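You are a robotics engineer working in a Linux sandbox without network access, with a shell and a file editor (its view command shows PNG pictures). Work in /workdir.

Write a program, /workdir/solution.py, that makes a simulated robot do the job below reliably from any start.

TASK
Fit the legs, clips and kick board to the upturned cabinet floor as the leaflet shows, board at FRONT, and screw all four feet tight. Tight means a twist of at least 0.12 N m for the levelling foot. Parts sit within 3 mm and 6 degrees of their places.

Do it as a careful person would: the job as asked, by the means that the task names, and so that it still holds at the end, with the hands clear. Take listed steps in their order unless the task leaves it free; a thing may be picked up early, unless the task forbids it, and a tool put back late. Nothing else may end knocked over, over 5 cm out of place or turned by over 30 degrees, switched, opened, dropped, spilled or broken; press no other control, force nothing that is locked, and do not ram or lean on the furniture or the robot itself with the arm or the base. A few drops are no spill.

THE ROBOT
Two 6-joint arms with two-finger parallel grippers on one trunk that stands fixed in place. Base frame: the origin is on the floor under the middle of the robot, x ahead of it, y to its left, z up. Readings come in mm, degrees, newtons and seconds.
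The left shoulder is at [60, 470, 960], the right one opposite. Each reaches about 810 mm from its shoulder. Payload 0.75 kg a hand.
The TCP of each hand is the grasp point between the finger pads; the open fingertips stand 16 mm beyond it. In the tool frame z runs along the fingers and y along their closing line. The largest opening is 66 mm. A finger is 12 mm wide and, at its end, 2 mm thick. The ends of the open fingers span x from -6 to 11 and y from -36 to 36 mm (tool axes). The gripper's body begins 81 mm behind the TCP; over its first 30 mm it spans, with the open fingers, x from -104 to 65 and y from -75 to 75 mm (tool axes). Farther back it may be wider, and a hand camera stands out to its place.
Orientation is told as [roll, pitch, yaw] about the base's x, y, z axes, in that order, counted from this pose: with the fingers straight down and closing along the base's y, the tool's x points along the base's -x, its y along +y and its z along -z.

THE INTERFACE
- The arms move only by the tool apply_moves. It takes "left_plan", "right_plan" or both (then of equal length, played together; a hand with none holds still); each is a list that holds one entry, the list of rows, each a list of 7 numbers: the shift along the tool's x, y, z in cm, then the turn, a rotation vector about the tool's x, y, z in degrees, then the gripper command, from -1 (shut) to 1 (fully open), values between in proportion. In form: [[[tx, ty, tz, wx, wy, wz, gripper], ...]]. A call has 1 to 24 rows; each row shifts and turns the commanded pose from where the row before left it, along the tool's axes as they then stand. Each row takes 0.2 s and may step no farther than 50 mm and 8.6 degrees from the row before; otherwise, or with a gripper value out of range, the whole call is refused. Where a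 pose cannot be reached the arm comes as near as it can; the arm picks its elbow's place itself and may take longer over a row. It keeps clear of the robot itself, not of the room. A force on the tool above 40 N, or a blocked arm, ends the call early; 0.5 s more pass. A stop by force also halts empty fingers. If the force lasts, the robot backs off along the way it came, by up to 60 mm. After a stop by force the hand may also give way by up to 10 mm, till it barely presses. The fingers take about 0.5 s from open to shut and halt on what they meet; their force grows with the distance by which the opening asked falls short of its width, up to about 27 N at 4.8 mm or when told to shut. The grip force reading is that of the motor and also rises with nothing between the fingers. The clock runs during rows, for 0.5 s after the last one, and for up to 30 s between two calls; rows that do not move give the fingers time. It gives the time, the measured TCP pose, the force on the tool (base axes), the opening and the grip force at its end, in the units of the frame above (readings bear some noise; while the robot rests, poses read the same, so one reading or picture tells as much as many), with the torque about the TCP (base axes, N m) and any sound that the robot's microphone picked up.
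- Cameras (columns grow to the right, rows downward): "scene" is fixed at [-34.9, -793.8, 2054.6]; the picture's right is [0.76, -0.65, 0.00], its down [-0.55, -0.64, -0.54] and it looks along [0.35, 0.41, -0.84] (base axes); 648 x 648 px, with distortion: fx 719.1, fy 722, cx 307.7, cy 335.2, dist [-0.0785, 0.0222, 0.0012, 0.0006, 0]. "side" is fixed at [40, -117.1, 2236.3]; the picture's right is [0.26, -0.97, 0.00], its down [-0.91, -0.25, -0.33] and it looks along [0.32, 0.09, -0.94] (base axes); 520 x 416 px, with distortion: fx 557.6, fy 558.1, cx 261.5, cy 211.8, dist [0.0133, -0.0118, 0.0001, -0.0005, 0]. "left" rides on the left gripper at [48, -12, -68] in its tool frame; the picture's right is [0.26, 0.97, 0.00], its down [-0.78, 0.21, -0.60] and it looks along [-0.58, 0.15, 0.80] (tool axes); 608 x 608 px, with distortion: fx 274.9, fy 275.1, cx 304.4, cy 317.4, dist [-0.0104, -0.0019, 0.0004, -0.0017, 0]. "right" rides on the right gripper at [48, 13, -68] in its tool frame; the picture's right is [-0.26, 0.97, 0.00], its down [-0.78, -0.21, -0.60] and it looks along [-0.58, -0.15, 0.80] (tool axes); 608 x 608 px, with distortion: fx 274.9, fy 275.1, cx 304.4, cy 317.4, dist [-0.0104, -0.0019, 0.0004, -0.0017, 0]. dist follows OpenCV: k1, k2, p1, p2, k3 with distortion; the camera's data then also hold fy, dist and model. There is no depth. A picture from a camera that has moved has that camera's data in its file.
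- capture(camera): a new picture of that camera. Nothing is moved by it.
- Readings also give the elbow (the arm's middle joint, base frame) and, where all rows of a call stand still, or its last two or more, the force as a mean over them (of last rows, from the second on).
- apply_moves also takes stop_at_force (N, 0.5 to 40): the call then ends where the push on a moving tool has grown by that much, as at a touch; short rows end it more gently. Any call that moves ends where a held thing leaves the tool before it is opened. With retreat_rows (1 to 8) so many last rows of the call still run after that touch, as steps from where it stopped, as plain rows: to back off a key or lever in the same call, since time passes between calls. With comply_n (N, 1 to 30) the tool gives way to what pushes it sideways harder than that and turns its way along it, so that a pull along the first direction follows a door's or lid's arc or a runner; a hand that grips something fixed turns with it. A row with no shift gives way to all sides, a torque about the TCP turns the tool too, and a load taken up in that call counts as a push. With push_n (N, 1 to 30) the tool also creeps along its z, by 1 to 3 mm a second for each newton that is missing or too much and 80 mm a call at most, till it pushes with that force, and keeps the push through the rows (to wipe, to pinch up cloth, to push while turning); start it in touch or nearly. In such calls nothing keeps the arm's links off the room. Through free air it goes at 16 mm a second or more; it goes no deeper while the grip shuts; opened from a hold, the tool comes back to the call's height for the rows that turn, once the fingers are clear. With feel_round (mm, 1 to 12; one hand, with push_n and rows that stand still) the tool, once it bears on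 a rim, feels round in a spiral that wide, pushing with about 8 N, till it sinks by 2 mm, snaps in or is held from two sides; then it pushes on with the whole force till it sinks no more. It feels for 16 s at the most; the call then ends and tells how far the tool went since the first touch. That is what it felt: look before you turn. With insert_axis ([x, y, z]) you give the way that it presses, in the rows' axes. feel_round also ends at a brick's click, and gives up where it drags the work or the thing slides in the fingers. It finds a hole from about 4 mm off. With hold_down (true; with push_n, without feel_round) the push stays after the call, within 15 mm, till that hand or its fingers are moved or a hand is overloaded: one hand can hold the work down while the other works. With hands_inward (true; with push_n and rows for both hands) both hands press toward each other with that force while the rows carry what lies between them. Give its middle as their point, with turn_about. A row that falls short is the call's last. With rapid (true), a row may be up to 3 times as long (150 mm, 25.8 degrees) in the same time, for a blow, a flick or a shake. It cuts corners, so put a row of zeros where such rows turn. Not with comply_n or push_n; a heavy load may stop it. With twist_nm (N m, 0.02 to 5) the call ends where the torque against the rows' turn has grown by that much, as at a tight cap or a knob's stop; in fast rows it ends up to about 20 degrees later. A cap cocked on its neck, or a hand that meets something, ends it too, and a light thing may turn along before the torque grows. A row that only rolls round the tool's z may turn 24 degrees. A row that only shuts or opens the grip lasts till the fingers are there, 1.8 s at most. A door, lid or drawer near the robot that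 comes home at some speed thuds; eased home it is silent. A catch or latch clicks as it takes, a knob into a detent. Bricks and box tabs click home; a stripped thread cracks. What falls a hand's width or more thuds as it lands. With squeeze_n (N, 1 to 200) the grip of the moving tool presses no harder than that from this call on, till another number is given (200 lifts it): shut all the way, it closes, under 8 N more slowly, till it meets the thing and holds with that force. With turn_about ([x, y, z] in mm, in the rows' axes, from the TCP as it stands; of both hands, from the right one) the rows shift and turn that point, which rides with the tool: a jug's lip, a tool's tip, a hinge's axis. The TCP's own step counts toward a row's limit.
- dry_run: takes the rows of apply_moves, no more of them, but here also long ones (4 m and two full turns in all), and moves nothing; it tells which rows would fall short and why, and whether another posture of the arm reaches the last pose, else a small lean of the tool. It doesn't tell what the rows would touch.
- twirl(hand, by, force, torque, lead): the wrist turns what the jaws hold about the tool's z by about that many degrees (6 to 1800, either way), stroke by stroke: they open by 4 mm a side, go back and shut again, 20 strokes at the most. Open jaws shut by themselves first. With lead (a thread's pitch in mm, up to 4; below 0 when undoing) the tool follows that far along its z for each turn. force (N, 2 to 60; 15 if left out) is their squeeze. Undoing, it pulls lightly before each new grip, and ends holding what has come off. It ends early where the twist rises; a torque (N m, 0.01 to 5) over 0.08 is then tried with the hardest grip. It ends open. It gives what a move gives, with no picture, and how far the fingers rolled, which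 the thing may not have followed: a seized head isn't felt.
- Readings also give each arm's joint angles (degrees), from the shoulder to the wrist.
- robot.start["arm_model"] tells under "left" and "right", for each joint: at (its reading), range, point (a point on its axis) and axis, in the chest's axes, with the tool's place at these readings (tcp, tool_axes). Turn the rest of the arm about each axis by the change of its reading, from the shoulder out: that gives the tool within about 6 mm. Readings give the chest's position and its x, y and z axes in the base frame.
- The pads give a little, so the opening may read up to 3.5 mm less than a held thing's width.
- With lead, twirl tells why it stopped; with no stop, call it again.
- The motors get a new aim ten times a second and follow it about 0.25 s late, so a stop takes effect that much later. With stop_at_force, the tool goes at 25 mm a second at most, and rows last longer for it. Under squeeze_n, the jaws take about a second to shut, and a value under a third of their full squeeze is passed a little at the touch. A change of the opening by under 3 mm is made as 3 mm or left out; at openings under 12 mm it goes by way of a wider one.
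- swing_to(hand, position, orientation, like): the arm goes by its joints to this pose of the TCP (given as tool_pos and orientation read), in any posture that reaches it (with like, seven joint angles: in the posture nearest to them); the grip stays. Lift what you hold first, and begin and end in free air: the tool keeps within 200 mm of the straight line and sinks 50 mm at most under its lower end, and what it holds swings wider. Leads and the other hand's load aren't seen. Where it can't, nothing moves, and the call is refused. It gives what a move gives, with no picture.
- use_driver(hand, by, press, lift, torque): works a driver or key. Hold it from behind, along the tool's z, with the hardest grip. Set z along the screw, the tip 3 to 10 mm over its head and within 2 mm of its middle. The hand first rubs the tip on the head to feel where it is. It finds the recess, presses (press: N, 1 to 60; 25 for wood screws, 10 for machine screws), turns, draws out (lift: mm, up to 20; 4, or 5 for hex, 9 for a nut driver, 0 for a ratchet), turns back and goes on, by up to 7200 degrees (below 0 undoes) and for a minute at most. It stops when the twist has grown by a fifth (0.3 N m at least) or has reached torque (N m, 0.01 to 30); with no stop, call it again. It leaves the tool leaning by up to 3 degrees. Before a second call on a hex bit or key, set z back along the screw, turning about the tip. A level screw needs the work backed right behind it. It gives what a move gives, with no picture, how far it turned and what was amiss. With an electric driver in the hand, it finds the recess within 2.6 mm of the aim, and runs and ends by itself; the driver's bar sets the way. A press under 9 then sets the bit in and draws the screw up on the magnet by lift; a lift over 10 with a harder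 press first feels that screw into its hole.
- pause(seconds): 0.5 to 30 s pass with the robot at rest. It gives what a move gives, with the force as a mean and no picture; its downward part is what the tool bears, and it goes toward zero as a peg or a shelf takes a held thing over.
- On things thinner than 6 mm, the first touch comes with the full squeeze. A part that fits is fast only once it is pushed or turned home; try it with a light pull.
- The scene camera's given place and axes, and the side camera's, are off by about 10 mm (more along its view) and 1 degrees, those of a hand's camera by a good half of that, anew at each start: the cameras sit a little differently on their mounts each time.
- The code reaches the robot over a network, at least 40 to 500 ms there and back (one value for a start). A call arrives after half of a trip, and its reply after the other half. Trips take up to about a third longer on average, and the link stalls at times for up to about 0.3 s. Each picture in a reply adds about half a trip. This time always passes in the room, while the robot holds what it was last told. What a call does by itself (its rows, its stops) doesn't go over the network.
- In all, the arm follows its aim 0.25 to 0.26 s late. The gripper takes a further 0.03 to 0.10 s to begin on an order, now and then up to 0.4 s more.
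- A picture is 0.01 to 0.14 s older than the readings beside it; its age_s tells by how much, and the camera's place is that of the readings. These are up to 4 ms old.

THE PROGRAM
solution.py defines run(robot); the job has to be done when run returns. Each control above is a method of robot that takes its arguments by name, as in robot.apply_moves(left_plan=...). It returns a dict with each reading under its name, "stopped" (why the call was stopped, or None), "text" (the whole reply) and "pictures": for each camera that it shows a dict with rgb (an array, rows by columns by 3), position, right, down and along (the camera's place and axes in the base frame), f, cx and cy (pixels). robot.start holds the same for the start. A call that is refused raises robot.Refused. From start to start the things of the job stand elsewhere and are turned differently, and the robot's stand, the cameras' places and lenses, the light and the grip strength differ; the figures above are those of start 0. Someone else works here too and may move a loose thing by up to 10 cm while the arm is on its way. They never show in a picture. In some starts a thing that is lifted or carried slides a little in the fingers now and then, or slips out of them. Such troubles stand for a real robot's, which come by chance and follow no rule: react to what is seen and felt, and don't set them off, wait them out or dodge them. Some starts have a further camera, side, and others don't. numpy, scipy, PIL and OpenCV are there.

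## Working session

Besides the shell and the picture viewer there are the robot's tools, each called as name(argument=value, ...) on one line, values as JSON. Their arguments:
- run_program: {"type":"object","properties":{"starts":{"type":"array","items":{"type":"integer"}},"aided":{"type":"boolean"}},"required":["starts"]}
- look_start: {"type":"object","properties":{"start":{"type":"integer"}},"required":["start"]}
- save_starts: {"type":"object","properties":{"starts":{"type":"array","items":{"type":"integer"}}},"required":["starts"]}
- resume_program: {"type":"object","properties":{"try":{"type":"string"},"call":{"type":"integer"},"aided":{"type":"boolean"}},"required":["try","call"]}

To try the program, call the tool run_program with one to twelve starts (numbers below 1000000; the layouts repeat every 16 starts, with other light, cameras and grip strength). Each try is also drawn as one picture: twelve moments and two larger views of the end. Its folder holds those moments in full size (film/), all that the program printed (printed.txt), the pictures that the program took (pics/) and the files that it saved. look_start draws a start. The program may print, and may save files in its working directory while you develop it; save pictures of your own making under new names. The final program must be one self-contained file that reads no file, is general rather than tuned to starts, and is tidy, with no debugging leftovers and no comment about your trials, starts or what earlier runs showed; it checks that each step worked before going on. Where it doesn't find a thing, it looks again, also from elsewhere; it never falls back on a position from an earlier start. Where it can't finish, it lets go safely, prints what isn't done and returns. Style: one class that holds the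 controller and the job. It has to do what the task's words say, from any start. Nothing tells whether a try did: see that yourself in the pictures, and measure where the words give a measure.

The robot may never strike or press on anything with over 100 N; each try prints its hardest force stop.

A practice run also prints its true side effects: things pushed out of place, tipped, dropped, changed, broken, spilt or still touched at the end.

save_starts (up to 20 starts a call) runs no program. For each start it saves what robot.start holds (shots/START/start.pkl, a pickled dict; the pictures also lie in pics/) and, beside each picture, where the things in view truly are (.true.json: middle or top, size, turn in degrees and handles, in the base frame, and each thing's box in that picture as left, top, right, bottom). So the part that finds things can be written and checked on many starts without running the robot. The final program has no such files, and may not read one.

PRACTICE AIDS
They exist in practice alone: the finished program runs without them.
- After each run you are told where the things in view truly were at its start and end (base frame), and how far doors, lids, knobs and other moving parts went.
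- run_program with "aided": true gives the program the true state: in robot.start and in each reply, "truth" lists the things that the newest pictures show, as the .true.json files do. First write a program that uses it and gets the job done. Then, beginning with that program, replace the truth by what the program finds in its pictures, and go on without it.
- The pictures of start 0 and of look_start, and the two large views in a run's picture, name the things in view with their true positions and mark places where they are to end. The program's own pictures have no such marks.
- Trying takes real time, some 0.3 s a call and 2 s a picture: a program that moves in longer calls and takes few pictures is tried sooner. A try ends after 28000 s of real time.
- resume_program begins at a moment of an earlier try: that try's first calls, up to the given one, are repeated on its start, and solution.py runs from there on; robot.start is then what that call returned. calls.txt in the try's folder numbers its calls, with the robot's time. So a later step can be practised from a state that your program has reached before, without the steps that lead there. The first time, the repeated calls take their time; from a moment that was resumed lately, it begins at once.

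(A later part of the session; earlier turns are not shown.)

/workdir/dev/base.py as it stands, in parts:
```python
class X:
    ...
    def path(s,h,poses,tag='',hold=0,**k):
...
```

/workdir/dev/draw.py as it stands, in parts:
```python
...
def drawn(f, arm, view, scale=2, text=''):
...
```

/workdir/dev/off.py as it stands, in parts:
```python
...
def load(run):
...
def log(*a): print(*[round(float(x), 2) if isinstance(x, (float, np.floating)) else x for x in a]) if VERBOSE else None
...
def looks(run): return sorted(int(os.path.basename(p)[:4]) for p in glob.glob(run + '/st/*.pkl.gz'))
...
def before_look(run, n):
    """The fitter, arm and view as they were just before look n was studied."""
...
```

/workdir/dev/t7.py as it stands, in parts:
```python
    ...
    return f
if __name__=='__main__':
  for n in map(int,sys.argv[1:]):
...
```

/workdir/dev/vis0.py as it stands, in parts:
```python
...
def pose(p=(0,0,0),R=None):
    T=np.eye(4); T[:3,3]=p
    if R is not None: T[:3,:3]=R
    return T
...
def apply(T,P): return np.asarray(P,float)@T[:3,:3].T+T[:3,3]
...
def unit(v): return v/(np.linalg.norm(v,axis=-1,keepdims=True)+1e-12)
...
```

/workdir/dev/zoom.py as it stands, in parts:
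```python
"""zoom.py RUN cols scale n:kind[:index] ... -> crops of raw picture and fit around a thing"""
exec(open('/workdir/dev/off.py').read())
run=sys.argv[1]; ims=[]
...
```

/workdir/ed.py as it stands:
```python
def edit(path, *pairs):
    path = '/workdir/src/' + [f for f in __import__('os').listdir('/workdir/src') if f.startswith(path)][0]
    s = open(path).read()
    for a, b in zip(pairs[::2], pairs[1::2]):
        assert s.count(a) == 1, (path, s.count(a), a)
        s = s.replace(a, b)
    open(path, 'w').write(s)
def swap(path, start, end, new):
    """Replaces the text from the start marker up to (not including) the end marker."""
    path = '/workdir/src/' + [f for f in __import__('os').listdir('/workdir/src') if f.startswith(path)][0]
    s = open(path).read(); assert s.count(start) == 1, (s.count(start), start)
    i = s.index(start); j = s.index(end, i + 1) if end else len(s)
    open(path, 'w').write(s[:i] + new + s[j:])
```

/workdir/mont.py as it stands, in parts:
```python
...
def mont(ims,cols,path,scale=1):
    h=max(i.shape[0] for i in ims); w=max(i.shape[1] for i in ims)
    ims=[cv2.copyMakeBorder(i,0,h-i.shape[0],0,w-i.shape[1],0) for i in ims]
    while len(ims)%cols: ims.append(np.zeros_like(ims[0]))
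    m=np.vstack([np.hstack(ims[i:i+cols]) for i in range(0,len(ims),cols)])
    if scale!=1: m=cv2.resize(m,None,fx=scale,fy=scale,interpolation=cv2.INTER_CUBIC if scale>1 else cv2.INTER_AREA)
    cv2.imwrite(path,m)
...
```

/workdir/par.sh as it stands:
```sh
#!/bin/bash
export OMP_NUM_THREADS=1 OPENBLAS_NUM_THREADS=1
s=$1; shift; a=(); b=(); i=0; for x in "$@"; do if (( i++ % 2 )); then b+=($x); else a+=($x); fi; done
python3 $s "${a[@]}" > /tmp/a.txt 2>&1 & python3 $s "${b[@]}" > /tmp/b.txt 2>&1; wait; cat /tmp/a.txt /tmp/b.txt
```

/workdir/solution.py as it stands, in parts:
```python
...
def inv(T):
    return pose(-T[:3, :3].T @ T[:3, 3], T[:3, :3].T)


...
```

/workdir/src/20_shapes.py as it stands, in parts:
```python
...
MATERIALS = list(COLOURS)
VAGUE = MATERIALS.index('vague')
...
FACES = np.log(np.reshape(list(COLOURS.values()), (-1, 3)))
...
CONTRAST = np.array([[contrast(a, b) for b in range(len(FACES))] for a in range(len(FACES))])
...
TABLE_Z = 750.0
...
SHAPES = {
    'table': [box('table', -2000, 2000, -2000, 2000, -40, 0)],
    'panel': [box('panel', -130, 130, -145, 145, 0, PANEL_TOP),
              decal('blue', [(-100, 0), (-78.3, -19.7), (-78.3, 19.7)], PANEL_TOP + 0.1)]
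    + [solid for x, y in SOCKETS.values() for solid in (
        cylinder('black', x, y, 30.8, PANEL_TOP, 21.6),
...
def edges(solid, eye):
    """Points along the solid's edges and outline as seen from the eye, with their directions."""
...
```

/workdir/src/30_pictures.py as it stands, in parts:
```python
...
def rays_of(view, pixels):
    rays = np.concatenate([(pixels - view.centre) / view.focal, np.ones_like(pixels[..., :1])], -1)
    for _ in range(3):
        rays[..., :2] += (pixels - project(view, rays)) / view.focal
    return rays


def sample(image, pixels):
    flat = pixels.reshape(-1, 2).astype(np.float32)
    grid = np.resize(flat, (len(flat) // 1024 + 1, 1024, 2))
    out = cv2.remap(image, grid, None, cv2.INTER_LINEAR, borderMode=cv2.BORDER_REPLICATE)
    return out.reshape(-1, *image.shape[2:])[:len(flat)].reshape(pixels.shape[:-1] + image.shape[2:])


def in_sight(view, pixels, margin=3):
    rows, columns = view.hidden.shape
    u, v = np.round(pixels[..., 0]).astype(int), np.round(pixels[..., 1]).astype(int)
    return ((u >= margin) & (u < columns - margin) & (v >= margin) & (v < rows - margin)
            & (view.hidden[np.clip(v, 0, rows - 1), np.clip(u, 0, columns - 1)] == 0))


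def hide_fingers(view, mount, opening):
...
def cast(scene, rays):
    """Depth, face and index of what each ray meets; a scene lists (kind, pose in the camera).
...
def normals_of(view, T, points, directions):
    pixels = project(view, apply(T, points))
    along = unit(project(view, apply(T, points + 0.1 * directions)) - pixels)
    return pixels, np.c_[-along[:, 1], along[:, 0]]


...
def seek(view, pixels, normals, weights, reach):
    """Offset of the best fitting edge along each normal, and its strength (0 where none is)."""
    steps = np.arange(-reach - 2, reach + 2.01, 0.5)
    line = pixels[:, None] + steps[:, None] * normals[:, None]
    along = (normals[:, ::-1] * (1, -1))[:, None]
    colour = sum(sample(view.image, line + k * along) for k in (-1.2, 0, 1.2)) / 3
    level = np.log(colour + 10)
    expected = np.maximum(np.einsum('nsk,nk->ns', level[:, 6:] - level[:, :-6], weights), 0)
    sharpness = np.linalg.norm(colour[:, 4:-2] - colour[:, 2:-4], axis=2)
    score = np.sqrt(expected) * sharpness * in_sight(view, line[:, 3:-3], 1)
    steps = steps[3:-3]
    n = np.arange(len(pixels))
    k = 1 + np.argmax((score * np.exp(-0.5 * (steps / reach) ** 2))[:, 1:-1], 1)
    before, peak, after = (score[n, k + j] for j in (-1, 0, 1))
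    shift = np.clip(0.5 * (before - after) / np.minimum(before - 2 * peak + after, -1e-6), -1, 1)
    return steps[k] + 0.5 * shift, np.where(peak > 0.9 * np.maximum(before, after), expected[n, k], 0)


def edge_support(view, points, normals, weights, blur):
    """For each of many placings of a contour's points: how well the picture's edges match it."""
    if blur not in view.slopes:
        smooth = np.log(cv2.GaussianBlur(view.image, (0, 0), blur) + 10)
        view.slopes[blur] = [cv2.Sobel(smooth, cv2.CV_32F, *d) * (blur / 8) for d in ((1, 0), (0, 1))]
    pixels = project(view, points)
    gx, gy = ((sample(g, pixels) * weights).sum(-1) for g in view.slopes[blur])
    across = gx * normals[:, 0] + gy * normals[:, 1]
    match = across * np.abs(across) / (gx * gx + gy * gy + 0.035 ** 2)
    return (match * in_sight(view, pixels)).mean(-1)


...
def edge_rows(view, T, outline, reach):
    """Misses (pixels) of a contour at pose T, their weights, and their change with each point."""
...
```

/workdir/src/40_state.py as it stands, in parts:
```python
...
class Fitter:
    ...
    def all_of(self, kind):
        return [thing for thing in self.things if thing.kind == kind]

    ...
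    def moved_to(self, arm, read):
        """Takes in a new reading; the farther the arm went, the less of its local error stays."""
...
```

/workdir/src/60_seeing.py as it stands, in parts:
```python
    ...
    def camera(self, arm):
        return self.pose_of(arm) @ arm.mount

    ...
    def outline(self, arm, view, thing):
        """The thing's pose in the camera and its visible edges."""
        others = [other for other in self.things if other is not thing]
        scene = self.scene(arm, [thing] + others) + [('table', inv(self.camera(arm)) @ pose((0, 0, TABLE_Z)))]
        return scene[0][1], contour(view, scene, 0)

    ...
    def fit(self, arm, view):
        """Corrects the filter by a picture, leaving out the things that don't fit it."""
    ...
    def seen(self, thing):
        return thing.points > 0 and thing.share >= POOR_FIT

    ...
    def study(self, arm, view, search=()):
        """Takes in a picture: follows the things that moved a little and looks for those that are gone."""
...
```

View /workdir/v/a.png

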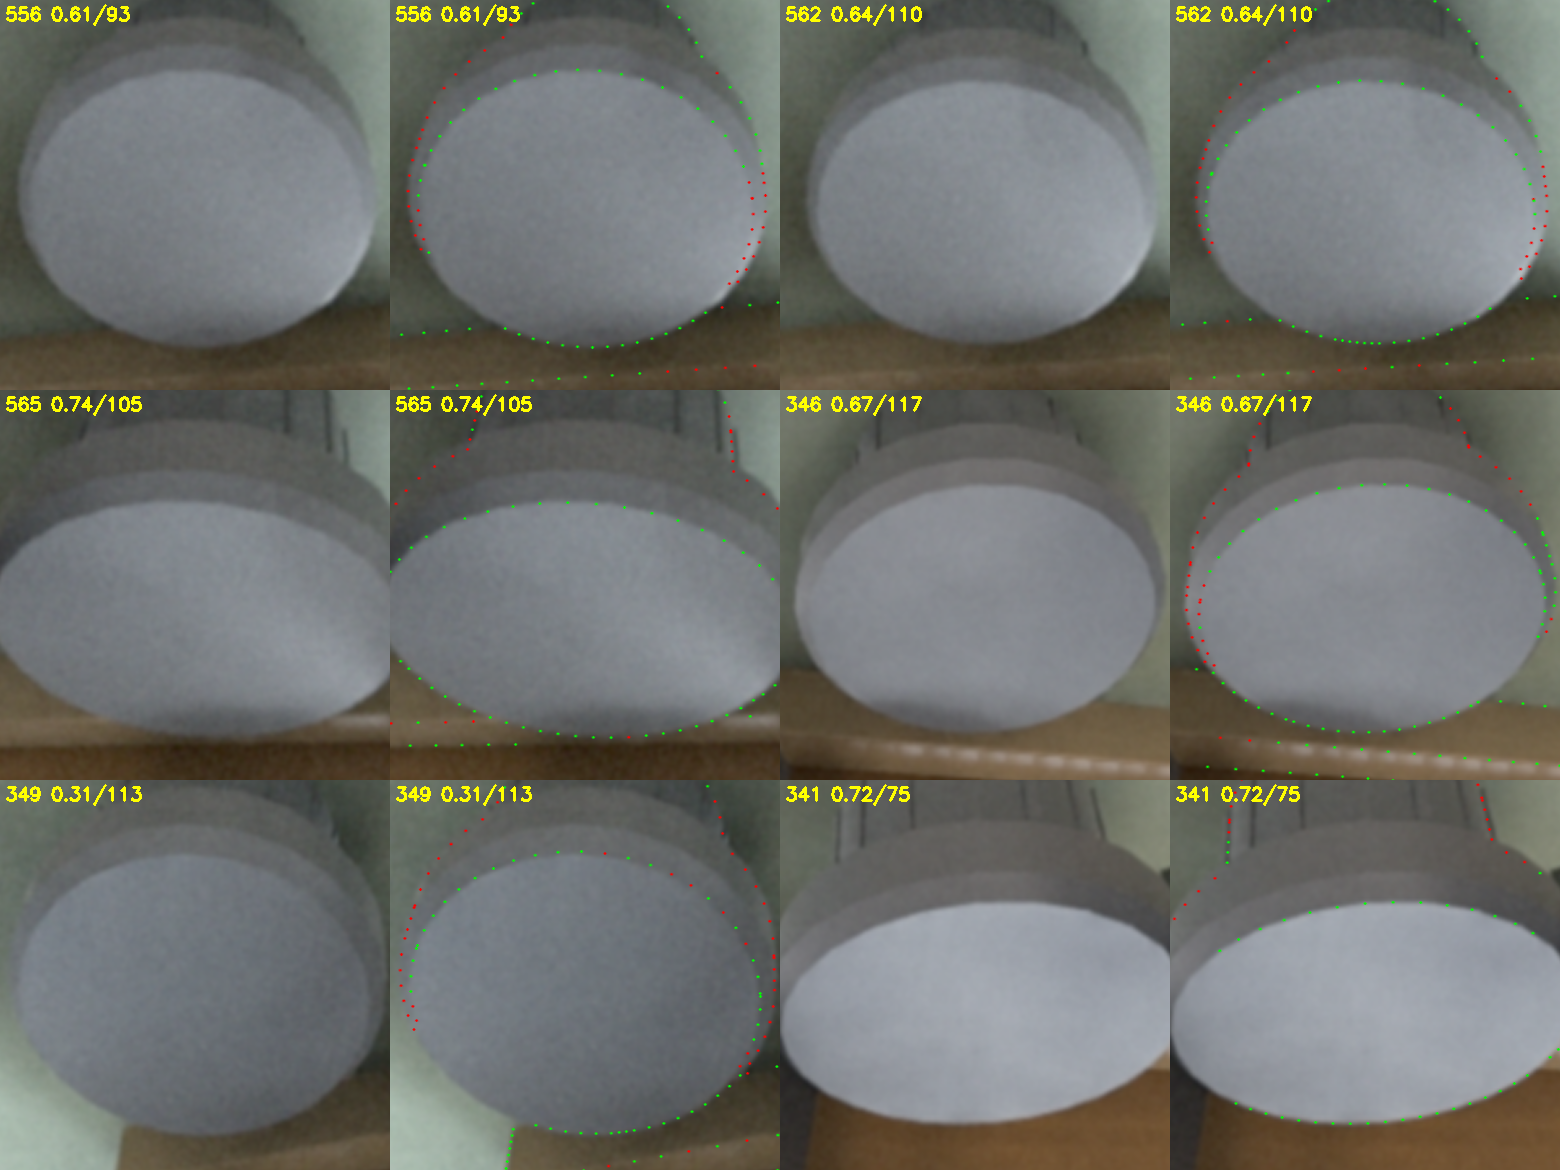

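```bash
cd /workdir; cat > dev/pairs.py <<'E'
"""Collects colour steps across fitted edges for each pair of faces -> /tmp/pairs_RUN.pkl"""
exec(open('/workdir/dev/off.py').read())
def all_edges(view, scene, i):
    kind, T = scene[i]
    parts = [edges(solid, inv(T)[:3, 3]) for solid in SHAPES[kind]]
    points, directions = (np.vstack(column) for column in zip(*parts))
    own = np.concatenate([np.full(len(p), s.material) for (p, _), s in zip(parts, SHAPES[kind])])
    pixels, normals = normals_of(view, T, points, directions)
    depth = apply(T, points)[:, 2]
    keep = (depth > 15) & in_sight(view, pixels, 6)
    points, pixels, normals, depth, own = (a[keep] for a in (points, pixels, normals, depth, own))
    beside = np.vstack([pixels + step * normals for step in (-0.05, 0.05, -2, 2)])
    reach, face, index = (a.reshape(4, -1) for a in cast(scene, rays_of(view, beside)))
    mine = (index[:2] == i) & (face[:2] // 2 == own) & (np.abs(reach[:2] - depth) < 3)
    keep = (mine.any(0) & (reach[:2].min(0) > depth - 3) & (face[0] != face[1]) & ((face[:2] == face[2:]) & (index[:2] == index[2:])).all(0))
    pixels, normals = pixels[keep], normals[keep]
    along=normals[:,::-1]*(1,-1)
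    col=lambda d: sum(sample(view.image,pixels+d*normals+k*along) for k in(-1.2,0,1.2))/3
    # grazing angle of each side's ray to the thing's z
    return np.c_[face[2][keep], face[3][keep], depth[keep], np.log(col(-2)+10), np.log(col(2)+10)]
for run in sys.argv[1:]:
    out=[]
    for n in looks(run)[::2]:
        f,arm,view=before_look(run,n)
        if not f.things: continue
        f.moved_to(arm,view.read); hide_fingers(view,arm.mount,view.opening); f.fit(arm,view)
        scene=f.scene(arm)+[('table', inv(f.camera(arm)) @ pose((0, 0, TABLE_Z)))]
        for i,t in enumerate(f.things):
            if f.seen(t):
                r=all_edges(view,scene,i)
                if len(r): out.append(np.c_[r,np.full(len(r),n)])
    pickle.dump(np.vstack(out),open('/tmp/pairs_'+os.path.basename(run)+'.pkl','wb'))
E
./par.sh dev/pairs.py runs/015_start0 runs/015_start3 runs/015_start2 runs/015_start1
cat > dev/pairs2.py <<'E'
exec(open('/workdir/dev/off.py').read())
D=np.vstack([pickle.load(open(p,'rb')) for p in glob.glob('/tmp/pairs_*.pkl')])
sw=D[:,0]>D[:,1]; D[sw]=D[sw][:,[1,0,2,6,7,8,3,4,5,9]]
nm=lambda k:MATERIALS[int(k)//2]+['-s','-t'][int(k)%2]
for a,b in sorted(set(map(tuple,D[:,:2].astype(int)))):
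    d=D[(D[:,0]==a)&(D[:,1]==b)]
    if len(d)<150 or VAGUE in(a//2,b//2): continue
    s=d[:,6:9]-d[:,3:6]; l=s.mean(1); h=s-l[:,None]; w=CONTRAST[a,b]; st=FACES[b]-FACES[a]; hh=h@unit(st-st.mean())
    print(f'{nm(a):8}{nm(b):8}{len(d):6} light',np.percentile(l,[5,25,50,75,95]),f'm{st.mean():5.2f}','hue',np.percentile(hh,[5,25,50]),f'm{np.linalg.norm(st-st.mean()):.2f}', f'ok {(s@w>0.05).mean():.2f}' if w.any() else '')
E
python3 dev/pairs2.py
```

```text
black-s black-t  14875 light [-0.46 -0.12  0.08  0.32  0.87] m 0.25 hue [-0.27 -0.14 -0.06] m0.01 
black-s rim-s     1979 light [-0.55 -0.34 -0.24 -0.12  0.26] m 0.00 hue [0. 0. 0.] m0.00 
black-s rim-t      234 light [-0.39 -0.12  0.06  0.7   1.12] m 0.88 hue [-0.2  -0.13 -0.09] m0.03 ok 0.47
black-s panel-s    169 light [-0.14  0.19  0.41  0.62  0.97] m 0.59 hue [0.05 0.13 0.18] m0.59 ok 0.99
black-s panel-t   7662 light [0.48 0.83 1.04 1.23 1.47] m 1.31 hue [-0.05  0.04  0.1 ] m0.48 ok 0.99
black-s table-t   6458 light [0.02 0.49 0.8  1.03 1.32] m 1.35 hue [-0.02  0.    0.03] m0.17 ok 0.95
black-s oak-s      277 light [-0.76 -0.27  0.18  0.36  0.58] m 0.30 hue [0.16 0.28 0.33] m0.82 ok 0.97
black-s grey-s    1227 light [-0.2   0.19  0.46  0.68  0.89] m 0.54 hue [-0.06 -0.02  0.  ] m0.04 
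black-s red-s      237 light [-1.05 -0.44  0.11  0.48  0.72] m 0.13 hue [0.09 0.29 0.38] m1.01 ok 0.98
black-s red-t     1245 light [0.23 0.62 0.82 0.98 1.25] m 0.97 hue [-0.02  0.16  0.27] m0.85 ok 1.00
black-s other-s   2061 light [-0.21  0.29  0.68  1.04  1.54] m 1.34 hue [-0.03  0.01  0.04] m0.11 ok 0.87
black-t rim-s     8157 light [-1.08 -0.52 -0.23 -0.01  0.45] m-0.25 hue [-0.18 -0.09 -0.05] m0.01 
black-t rim-t      815 light [-0.87 -0.38 -0.08  0.05  0.32] m 0.63 hue [-0.2  -0.05 -0.  ] m0.02 ok 0.21
black-t panel-t   6159 light [0.12 0.45 0.62 0.76 0.98] m 1.07 hue [0.09 0.15 0.2 ] m0.47 ok 0.99
black-t table-t   1706 light [-0.63  0.08  0.38  0.67  1.  ] m 1.11 hue [0.01 0.05 0.07] m0.16 ok 0.79
black-t grey-s     284 light [-0.76 -0.11  0.42  0.76  1.23] m 0.30 hue [-0.03 -0.01  0.01] m0.03 
black-t red-s     1166 light [-0.22  0.26  0.5   0.66  1.03] m-0.11 hue [0.13 0.39 0.48] m1.00 ok 0.97
black-t red-t      202 light [-0.06  0.17  0.39  0.6   1.03] m 0.73 hue [0.1  0.32 0.39] m0.85 ok 0.99
rim-s   rim-t     2184 light [-0.39  0.05  0.46  0.8   1.13] m 0.88 hue [-0.18 -0.11 -0.07] m0.03 ok 0.72
rim-s   panel-t    479 light [0.54 0.86 1.08 1.28 1.57] m 1.31 hue [-0.08 -0.01  0.03] m0.48 ok 1.00
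rim-s   table-t    333 light [0.34 0.78 1.06 1.4  1.72] m 1.35 hue [-0.06 -0.01  0.01] m0.17 ok 0.99
rim-t   panel-t    710 light [0.19 0.42 0.59 0.78 0.96] m 0.44 hue [0.11 0.17 0.21] m0.45 ok 0.99
panel-s panel-t   9557 light [-0.    0.21  0.49  0.69  0.94] m 0.72 hue [-0.07  0.01  0.06] m0.11 ok 0.87
panel-s table-t   4942 light [-0.32 -0.05  0.09  0.28  0.62] m 0.76 hue [0.05 0.16 0.2 ] m0.54 ok 0.87
panel-s oak-s      330 light [-0.77 -0.49 -0.17  0.06  0.3 ] m-0.29 hue [-0.11 -0.03  0.02] m0.23 ok 0.45
panel-t table-t   9866 light [-0.61 -0.36 -0.2  -0.09  0.13] m 0.04 hue [0.05 0.14 0.18] m0.44 ok 0.96
panel-t oak-s     1317 light [-1.07 -0.57 -0.19  0.07  0.25] m-1.01 hue [-0.01  0.07  0.14] m0.34 ok 0.73
panel-t oak-t      196 light [-0.51 -0.29 -0.12  0.16  0.55] m-0.41 hue [-0.04  0.07  0.13] m0.20 ok 0.83
panel-t grey-s    1002 light [-0.9  -0.62 -0.45 -0.27  0.01] m-0.77 hue [-0.01  0.08  0.18] m0.46 ok 0.99
panel-t red-s      639 light [-1.19 -0.72 -0.39 -0.03  0.23] m-1.18 hue [-0.01  0.23  0.33] m0.65 ok 0.83
panel-t red-t      820 light [-0.95 -0.64 -0.41 -0.1   0.13] m-0.34 hue [-0.06  0.11  0.26] m0.53 ok 0.82
panel-t blue-t    1913 light [-0.44 -0.4  -0.37 -0.32  0.02] m-0.37 hue [-0.01  0.58  0.76] m1.30 ok 0.89
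table-t oak-s     1690 light [-1.1  -0.78 -0.32 -0.01  0.35] m-1.05 hue [0.   0.18 0.28] m0.77 ok 0.88
table-t oak-t      574 light [-0.65 -0.31 -0.04  0.22  0.58] m-0.45 hue [-0.01  0.11  0.23] m0.64 ok 0.89
table-t grey-s   13088 light [-1.01 -0.61 -0.38 -0.13  0.24] m-0.81 hue [-0.01  0.02  0.04] m0.13 ok 0.86
table-t grey-t    3747 light [-0.31 -0.11  0.15  0.44  0.86] m-0.08 hue [0.01 0.03 0.05] m0.16 ok 0.69
table-t red-s     1289 light [-1.02 -0.67 -0.36 -0.12  0.23] m-1.22 hue [0.16 0.35 0.45] m1.04 ok 0.98
table-t red-t     1166 light [-0.67 -0.25 -0.08  0.21  0.79] m-0.38 hue [0.13 0.33 0.45] m0.90 ok 0.98
table-t steel-s    157 light [-0.78 -0.64 -0.37 -0.19  0.06] m-0.73 hue [-0.08  0.01  0.05] m0.15 ok 0.92
table-t steel-t    166 light [-0.33 -0.16  0.16  0.59  0.97] m 0.43 hue [0.   0.04 0.05] m0.15 ok 0.77
oak-s   oak-t      620 light [-0.32 -0.01  0.21  0.41  0.7 ] m 0.60 hue [-0.19 -0.08  0.03] m0.14 ok 0.67
oak-s   grey-s     197 light [-0.73 -0.6  -0.4  -0.08  0.32] m 0.24 hue [0.27 0.36 0.41] m0.80 ok 1.00
oak-s   steel-s   1284 light [-0.41 -0.11  0.18  0.44  0.74] m 0.32 hue [-0.01  0.1   0.2 ] m0.69 ok 0.90
oak-s   steel-t    385 light [-0.51 -0.19  0.12  0.63  1.  ] m 1.48 hue [0.01 0.11 0.21] m0.79 ok 0.64
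oak-s   other-s    483 light [-0.42  0.12  0.51  0.75  1.14] m 1.04 hue [-0.04  0.12  0.28] m0.72 ok 0.81
grey-s  grey-t    6971 light [-0.08  0.22  0.41  0.62  1.11] m 0.73 hue [-0.01  0.    0.01] m0.03 ok 0.87
grey-s  other-s   1260 light [-0.14  0.16  0.47  0.72  0.98] m 0.80 hue [-0.04  0.    0.05] m0.08 ok 0.81
red-s   red-t     3604 light [-0.17  0.06  0.28  0.74  1.4 ] m 0.84 hue [-0.24 -0.01  0.07] m0.17 ok 0.73
steel-s steel-t    608 light [-0.94  0.02  0.36  0.63  1.12] m 1.16 hue [-0.3   0.    0.16] m0.11 ok 0.69
```

```bash
cd /workdir; cat > dev/bench0.py <<'E'
"""Stores fitted states for a benchmark of edge rules -> /tmp/bench_RUN.pkl (look numbers and fitted fitter)"""
exec(open('/workdir/dev/off.py').read())
for run in sys.argv[1:]:
    out=[]
    for n in looks(run)[1::3]:
        f,arm,view=before_look(run,n)
        if not f.things: continue
        f.study(arm,view); f.bare=None; f.covariance=None
        out.append((run,n,f.__dict__,arm.side))
    pickle.dump(out,open('/tmp/bench_'+os.path.basename(run)+'.pkl','wb'))
E
./par.sh dev/bench0.py runs/015_start0 runs/015_start3 runs/015_start2 runs/015_start1
cat > dev/bench.py <<'E'
exec(open('/workdir/dev/off.py').read())
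B=[]
for p in sorted(glob.glob('/tmp/bench_*.pkl')):
    for run,n,d,side in pickle.load(open(p,'rb')):
        _,_,view=before_look(run,n); f=Fitter.__new__(Fitter); f.__dict__.update(d); arm=f.arms[side=='right']; hide_fingers(view,arm.mount,view.opening); B.append((f,arm,view,run))
def bench(label):
    acc={}; rng=np.random.default_rng(0)
    for f,arm,view,run in B:
        for t in f.things:
            if t.points<40 or t.share<0.2: continue
            r=[]; keep=t.local
            for d in (0,2.5,30):
                a=rng.uniform(0,7); t.local=keep@pose((d*np.cos(a),d*np.sin(a),0.5*d*(d<5)))
                T,o=f.outline(arm,view,t); r.append(edge_rows(view,T,o,2.5).fits.mean() if len(o.points)>20 else np.nan)
                if d==0: n=len(o.points)
            t.local=keep; acc.setdefault(t.kind+('H' if t is arm.held else ''),[]).append(r+[n])
    print(label)
    for k,v in sorted(acc.items()):
        v=np.array(v); print(f'  {k:7}{len(v):4} n{np.median(v[:,3]):4.0f} true',np.nanpercentile(v[:,0],[2,10,50]),'2.5mm',np.nanpercentile(v[:,1],[50,90]),'30mm',np.nanpercentile(v[:,2],[50,90,98]))
if __name__=='__main__': bench('now')
E
python3 dev/bench.py
```

```text
now
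  board    54 n  96 true [0.24 0.39 0.72] 2.5mm [0.18 0.71] 30mm [0.06 0.21 0.33]
  boardH    3 n 101 true [0.27 0.3  0.4 ] 2.5mm [0.12 0.24] 30mm [0.1  0.16 0.17]
  clip     69 n  80 true [0.3  0.55 0.81] 2.5mm [0.25 0.43] 30mm [0.07 0.16 0.36]
  clipH    10 n 166 true [0.76 0.77 0.82] 2.5mm [0.24 0.28] 30mm [0.08 0.14 0.18]
  foot    202 n  92 true [0.43 0.54 0.75] 2.5mm [0.27 0.61] 30mm [0.05 0.16 0.23]
  footH    13 n  76 true [0.47 0.54 0.67] 2.5mm [0.22 0.29] 30mm [0.01 0.06 0.08]
  leg     119 n  60 true [0.53 0.69 0.87] 2.5mm [0.16 0.68] 30mm [0.06 0.21 0.3 ]
  legH     20 n  90 true [0.6  0.65 0.81] 2.5mm [0.22 0.31] 30mm [0.1  0.17 0.25]
  panel   142 n 140 true [0.65 0.82 0.94] 2.5mm [0.28 0.58] 30mm [0.06 0.12 0.24]
  rest     73 n 123 true [0.51 0.6  0.74] 2.5mm [0.37 0.72] 30mm [0.11 0.25 0.33]
```

```bash
cd /workdir; cat > dev/bench2.py <<'E'
exec(open('/workdir/dev/bench.py').read().replace("if __name__=='__main__': bench('now')",''))
def make(hb=7, floor=2.0, rev=0.0):
  def seek(view, pixels, normals, weights, reach):
    steps = np.arange(-reach - 0.5 - hb/2, reach + 0.51 + hb/2, 0.5)
    line = pixels[:, None] + steps[:, None] * normals[:, None]
    along = (normals[:, ::-1] * (1, -1))[:, None]
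    colour = sum(sample(view.image, line + k * along) for k in (-1.2, 0, 1.2)) / 3
    level = np.log(colour + 10); N=len(steps)
    def step(a,h): return a[:,hb+h:N-hb+h]-a[:,hb-h:N-hb-h]
    wl=weights.mean(1)[:,None]; light=step(level.sum(2),3); hue=np.einsum('nsk,nk->ns',step(level,hb),weights-wl)
    expected = np.maximum(wl*light+hue, 0)
    if rev: expected=np.maximum(expected, np.minimum(np.abs(light)/5*rev, 3*hue))
    sharpness = np.linalg.norm(step(colour,1), axis=2)+floor
    score = np.sqrt(expected) * sharpness * in_sight(view, line[:, hb:-hb], 1)
    steps = steps[hb:-hb]
    n = np.arange(len(pixels))
    k = 1 + np.argmax((score * np.exp(-0.5 * (steps / reach) ** 2))[:, 1:-1], 1)
    before, peak, after = (score[n, k + j] for j in (-1, 0, 1))
    shift = np.clip(0.5 * (before - after) / np.minimum(before - 2 * peak + after, -1e-6), -1, 1)
    return steps[k] + 0.5 * shift, np.where(peak > 0.9 * np.maximum(before, after), expected[n, k], 0)
  return seek
for a in eval(sys.argv[1]):
    seek=make(*a); bench(str(a))
E
(python3 dev/bench2.py "[(7,0,0),(7,3,0)]" > /tmp/a.txt & python3 dev/bench2.py "[(7,3,1),(5,3,1)]" > /tmp/b.txt; wait; cat /tmp/a.txt /tmp/b.txt)
```

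```text
(7, 0, 0)
  board    54 n  96 true [0.27 0.4  0.77] 2.5mm [0.21 0.73] 30mm [0.06 0.21 0.38]
  boardH    3 n 101 true [0.29 0.32 0.49] 2.5mm [0.2  0.26] 30mm [0.1  0.15 0.17]
  clip     69 n  80 true [0.3  0.54 0.84] 2.5mm [0.25 0.46] 30mm [0.07 0.17 0.37]
  clipH    10 n 166 true [0.78 0.78 0.83] 2.5mm [0.25 0.28] 30mm [0.1  0.17 0.18]
  foot    202 n  92 true [0.46 0.59 0.76] 2.5mm [0.29 0.63] 30mm [0.06 0.16 0.24]
  footH    13 n  76 true [0.59 0.62 0.73] 2.5mm [0.25 0.41] 30mm [0.01 0.05 0.07]
  leg     119 n  60 true [0.54 0.69 0.87] 2.5mm [0.17 0.67] 30mm [0.08 0.2  0.34]
  legH     20 n  90 true [0.61 0.65 0.82] 2.5mm [0.23 0.31] 30mm [0.09 0.17 0.26]
  panel   142 n 140 true [0.67 0.82 0.94] 2.5mm [0.29 0.57] 30mm [0.07 0.14 0.25]
  rest     73 n 123 true [0.51 0.6  0.74] 2.5mm [0.36 0.73] 30mm [0.11 0.29 0.36]
(7, 3, 0)
  board    54 n  96 true [0.27 0.41 0.78] 2.5mm [0.2  0.73] 30mm [0.07 0.22 0.38]
  boardH    3 n 101 true [0.29 0.32 0.49] 2.5mm [0.23 0.27] 30mm [0.1  0.15 0.16]
  clip     69 n  80 true [0.3  0.55 0.84] 2.5mm [0.26 0.46] 30mm [0.08 0.19 0.4 ]
  clipH    10 n 166 true [0.77 0.78 0.82] 2.5mm [0.25 0.28] 30mm [0.11 0.19 0.19]
  foot    202 n  92 true [0.48 0.6  0.76] 2.5mm [0.3  0.63] 30mm [0.06 0.15 0.24]
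  footH    13 n  76 true [0.6  0.62 0.73] 2.5mm [0.27 0.41] 30mm [0.01 0.07 0.08]
  leg     119 n  60 true [0.54 0.7  0.88] 2.5mm [0.18 0.67] 30mm [0.08 0.22 0.35]
  legH     20 n  90 true [0.6  0.64 0.82] 2.5mm [0.23 0.34] 30mm [0.1  0.17 0.26]
  panel   142 n 140 true [0.66 0.82 0.94] 2.5mm [0.29 0.57] 30mm [0.08 0.15 0.26]
  rest     73 n 123 true [0.51 0.62 0.75] 2.5mm [0.37 0.73] 30mm [0.11 0.29 0.39]
(7, 3, 1)
  board    54 n  96 true [0.28 0.38 0.8 ] 2.5mm [0.24 0.73] 30mm [0.08 0.24 0.44]
  boardH    3 n 101 true [0.41 0.44 0.6 ] 2.5mm [0.18 0.26] 30mm [0.1  0.21 0.23]
  clip     69 n  80 true [0.27 0.55 0.81] 2.5mm [0.26 0.44] 30mm [0.09 0.19 0.41]
  clipH    10 n 166 true [0.77 0.78 0.83] 2.5mm [0.26 0.31] 30mm [0.11 0.19 0.22]
  foot    202 n  92 true [0.52 0.66 0.8 ] 2.5mm [0.32 0.67] 30mm [0.08 0.19 0.32]
  footH    13 n  76 true [0.64 0.72 0.78] 2.5mm [0.29 0.47] 30mm [0.02 0.08 0.09]
  leg     119 n  60 true [0.61 0.71 0.9 ] 2.5mm [0.21 0.7 ] 30mm [0.11 0.24 0.34]
  legH     20 n  90 true [0.66 0.7  0.85] 2.5mm [0.24 0.36] 30mm [0.13 0.21 0.28]
  panel   142 n 140 true [0.64 0.82 0.94] 2.5mm [0.3  0.57] 30mm [0.09 0.18 0.3 ]
  rest     73 n 123 true [0.51 0.62 0.73] 2.5mm [0.38 0.74] 30mm [0.11 0.29 0.38]
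(5, 3, 1)
  board    54 n  96 true [0.28 0.39 0.8 ] 2.5mm [0.23 0.73] 30mm [0.08 0.24 0.42]
  boardH    3 n 101 true [0.44 0.46 0.6 ] 2.5mm [0.16 0.24] 30mm [0.1  0.21 0.23]
  clip     69 n  80 true [0.27 0.55 0.81] 2.5mm [0.25 0.44] 30mm [0.09 0.19 0.38]
  clipH    10 n 166 true [0.76 0.77 0.83] 2.5mm [0.26 0.29] 30mm [0.1  0.17 0.21]
  foot    202 n  92 true [0.5  0.65 0.8 ] 2.5mm [0.31 0.67] 30mm [0.07 0.19 0.32]
  footH    13 n  76 true [0.64 0.72 0.78] 2.5mm [0.28 0.45] 30mm [0.03 0.08 0.11]
  leg     119 n  60 true [0.65 0.71 0.9 ] 2.5mm [0.2  0.72] 30mm [0.09 0.25 0.32]
  legH     20 n  90 true [0.65 0.7  0.85] 2.5mm [0.24 0.36] 30mm [0.12 0.23 0.29]
  panel   142 n 140 true [0.66 0.81 0.94] 2.5mm [0.3  0.58] 30mm [0.09 0.17 0.3 ]
  rest     73 n 123 true [0.52 0.62 0.74] 2.5mm [0.38 0.74] 30mm [0.11 0.29 0.38]
```

```bash
cd /workdir; cat > /tmp/e.py <<'E'
from ed import *
swap('30', 'def seek(', 'def edge_support(', '''def seek(view, pixels, normals, weights, reach):
    """Offset of the best fitting edge along each normal, and its strength (0 where none is).

    Hue changes more softly than lightness does. Where the hue is right, a shadow may have
    turned the step in lightness round.
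    """
    steps = np.arange(-reach - 3.5, reach + 3.51, 0.5)
    line = pixels[:, None] + steps[:, None] * normals[:, None]
    along = (normals[:, ::-1] * (1, -1))[:, None]
    colour = sum(sample(view.image, line + k * along) for k in (-1.2, 0, 1.2)) / 3
    level, gain = np.log(colour + 10), weights.mean(1, keepdims=True)
    light = (level[:, 9:-3] - level[:, 3:-9]).sum(2)
    hue = np.einsum('nsk,nk->ns', level[:, 12:] - level[:, :-12], weights - gain)
    expected = np.maximum(gain * light + hue, np.minimum(np.abs(light) / 5, 3 * hue)).clip(0)
    sharpness = 3 + np.linalg.norm(colour[:, 7:-5] - colour[:, 5:-7], axis=2)
    score, steps = np.sqrt(expected) * sharpness * in_sight(view, line[:, 6:-6], 1), steps[6:-6]
    n, k = np.arange(len(pixels)), 1 + np.argmax((score * np.exp(-0.5 * (steps / reach) ** 2))[:, 1:-1], 1)
    before, peak, after = (score[n, k + j] for j in (-1, 0, 1))
    shift = np.clip(0.5 * (before - after) / np.minimum(before - 2 * peak + after, -1e-6), -1, 1)
    return steps[k] + 0.5 * shift, np.where(peak > 0.9 * np.maximum(before, after), expected[n, k], 0)


''')
E
python3 /tmp/e.py; python3 - <<'E'
exec(open('/workdir/dev/bench.py').read().replace("if __name__=='__main__': bench('now')",''))
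for f,arm,view,run in B:
    for t in f.all_of('board'):
        if t.points>=40 and t.share<0.55: print(run[-1],view.n,round(t.share,2),t.points,'H'*(t is arm.held),t.fitted,end=' | ')
E
for r in 0 2 3; do grep -n "boH\|bo1H\|CHECKPOINT" runs/015_start$r/debug.txt | grep -i "bo" | cut -c1-170; done
```

```text
0 136 0.52 48  False | 0 574 0.41 74  True | 0 686 0.55 215  True | 0 698 0.52 207  True | 0 717 0.52 199  True | 1 138 0.41 46  False | 2 226 0.38 110 H False | 2 242 0.44 198  False | 3 286 0.3 98 H False | 3 313 0.5 101 H False | 3 787 0.24 136  True | 3 799 0.25 141  True | 3 822 0.27 55  True | 3 883 0.33 96  True | 3 909 0.33 67  True | 3 963 0.43 184  True | 3 982 0.44 186  True | 269:[212]   look 212 left 0.7s pa0:0.94/107 bo1H:0.70/63 re2:0.70/56 cl4:0.96/74 le9:0.68/22
272:[214]   look 214 left 0.4s pa0:0.91/127 bo1H:0.79/62 cl4:0.97/32
296:[234]   look 234 right 0.4s pa0:0.99/79 bo1H:0.81/32
299:[234] CHECKPOINT held_front_board call 234 time 438.2
300:[236]   look 236 right 0.4s pa0:0.93/67 bo1H:1.00/38
302:[238]   look 238 right 0.1s pa0:0.98/59 bo1H:1.00/39
328:[255] CHECKPOINT front_board call 255 time 476.9
293:[223]   look 223 left 1.3s pa0:0.98/60 bo1H:0.58/106 re2:0.64/64
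296:[223] CHECKPOINT held_front_board call 223 time 409.2
298:[226]   look 226 left 0.6s pa0:0.95/63 bo1H:0.38/110
301:[228]   look 228 left 0.7s pa0:0.96/51 bo1H:0.38/104 re2:0.56/27
334:[281]   look 281 left 2.0s pa0:0.86/93 bo1H:0.40/87 re2:0.55/60 cl4:0.85/135 le7:0.67/24
337:[281] CHECKPOINT held_front_board call 281 time 485.4
339:[284]   look 284 left 0.6s pa0:0.91/67 bo1H:0.35/97 cl5:0.48/31
342:[286]   look 286 left 0.8s pa0:0.89/65 bo1H:0.30/98? cl5:0.31/49?
353:[296]   look 296 left 0.7s pa0:0.97/36 bo1H:0.58/99 re2:0.81/109 cl5:0.31/0?
369:[310]   look 310 left 0.4s pa0:0.97/39 bo1H:0.71/101 re2:0.74/132 cl5:0.31/0?
372:[310] CHECKPOINT held_front_board call 310 time 536.5
374:[313]   look 313 left 0.4s pa0:0.98/65 bo1H:0.50/101 cl5:0.31/0?
377:[315]   look 315 left 0.4s pa0:1.00/53 bo1H:0.49/101 cl5:0.31/0?
393:[327] CHECKPOINT front_board call 327 time 578.3
```

```bash
cd /workdir; cat > dev/full.py <<'E'
"""full.py RUN cols scale n ... -> re-studies looks with the present source and draws them"""
exec(open('/workdir/dev/off.py').read())
VERBOSE=bool(os.environ.get('V'))
run=sys.argv[1]; ims=[]; S=float(sys.argv[3])
for a in sys.argv[4:]:
    if '/' in a: run=a; continue
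    f,arm,view=before_look(run,int(a)); f.study(arm,view,view.search)
    txt=' '.join(f'{t.kind[:2]}{i}{"H" if t is arm.held else ""}:{t.share:.2f}/{t.points}{"?" * t.doubt}' for i, t in enumerate(f.things) if t.points)
    print(a,txt); ims.append(drawn(f,arm,view,S,run[-7:]+' '+a)[:int(float(os.environ.get('H',540))*S)])
mont(ims,int(sys.argv[2]),'v/a.png',1)
E
python3 dev/full.py runs/015_start0 3 1.0 238 686 runs/015_start2 228 242 runs/015_start3 281 286 315 799 963
```

```text
238 pa0:0.95/59 bo1H:1.00/38
686 pa0:0.82/271 bo1:0.56/217 re2:0.77/182 cl3:0.39/83 cl4:0.87/82 fo5:0.79/94 le9:0.87/31 fo13:0.77/114
228 pa0:0.96/51 bo1H:0.71/106 re2:0.54/28
242 pa0:0.87/315 bo1:0.57/192 cl3:0.92/78 cl4:0.86/85 le6:0.76/68 le7:0.90/29 le8:0.93/57 fo9:0.83/120 fo11:0.89/90 fo12:1.00/34
281 pa0:0.84/93 bo1H:0.63/100 re2:0.57/60 cl4:0.84/135 le7:0.79/24
286 pa0:0.89/65 bo1H:0.39/98 cl5:0.29/49?
315 pa0:1.00/53 bo1H:0.74/101
799 pa0:0.92/83 bo1:0.38/141 re2:0.77/91 fo3:0.92/93 cl4:0.70/64 fo12:0.96/24
963 pa0:0.96/157 bo1:0.48/184 re2:1.00/35 fo3:0.83/118 cl5:0.92/97 le9:0.76/21 fo11:0.72/107
```

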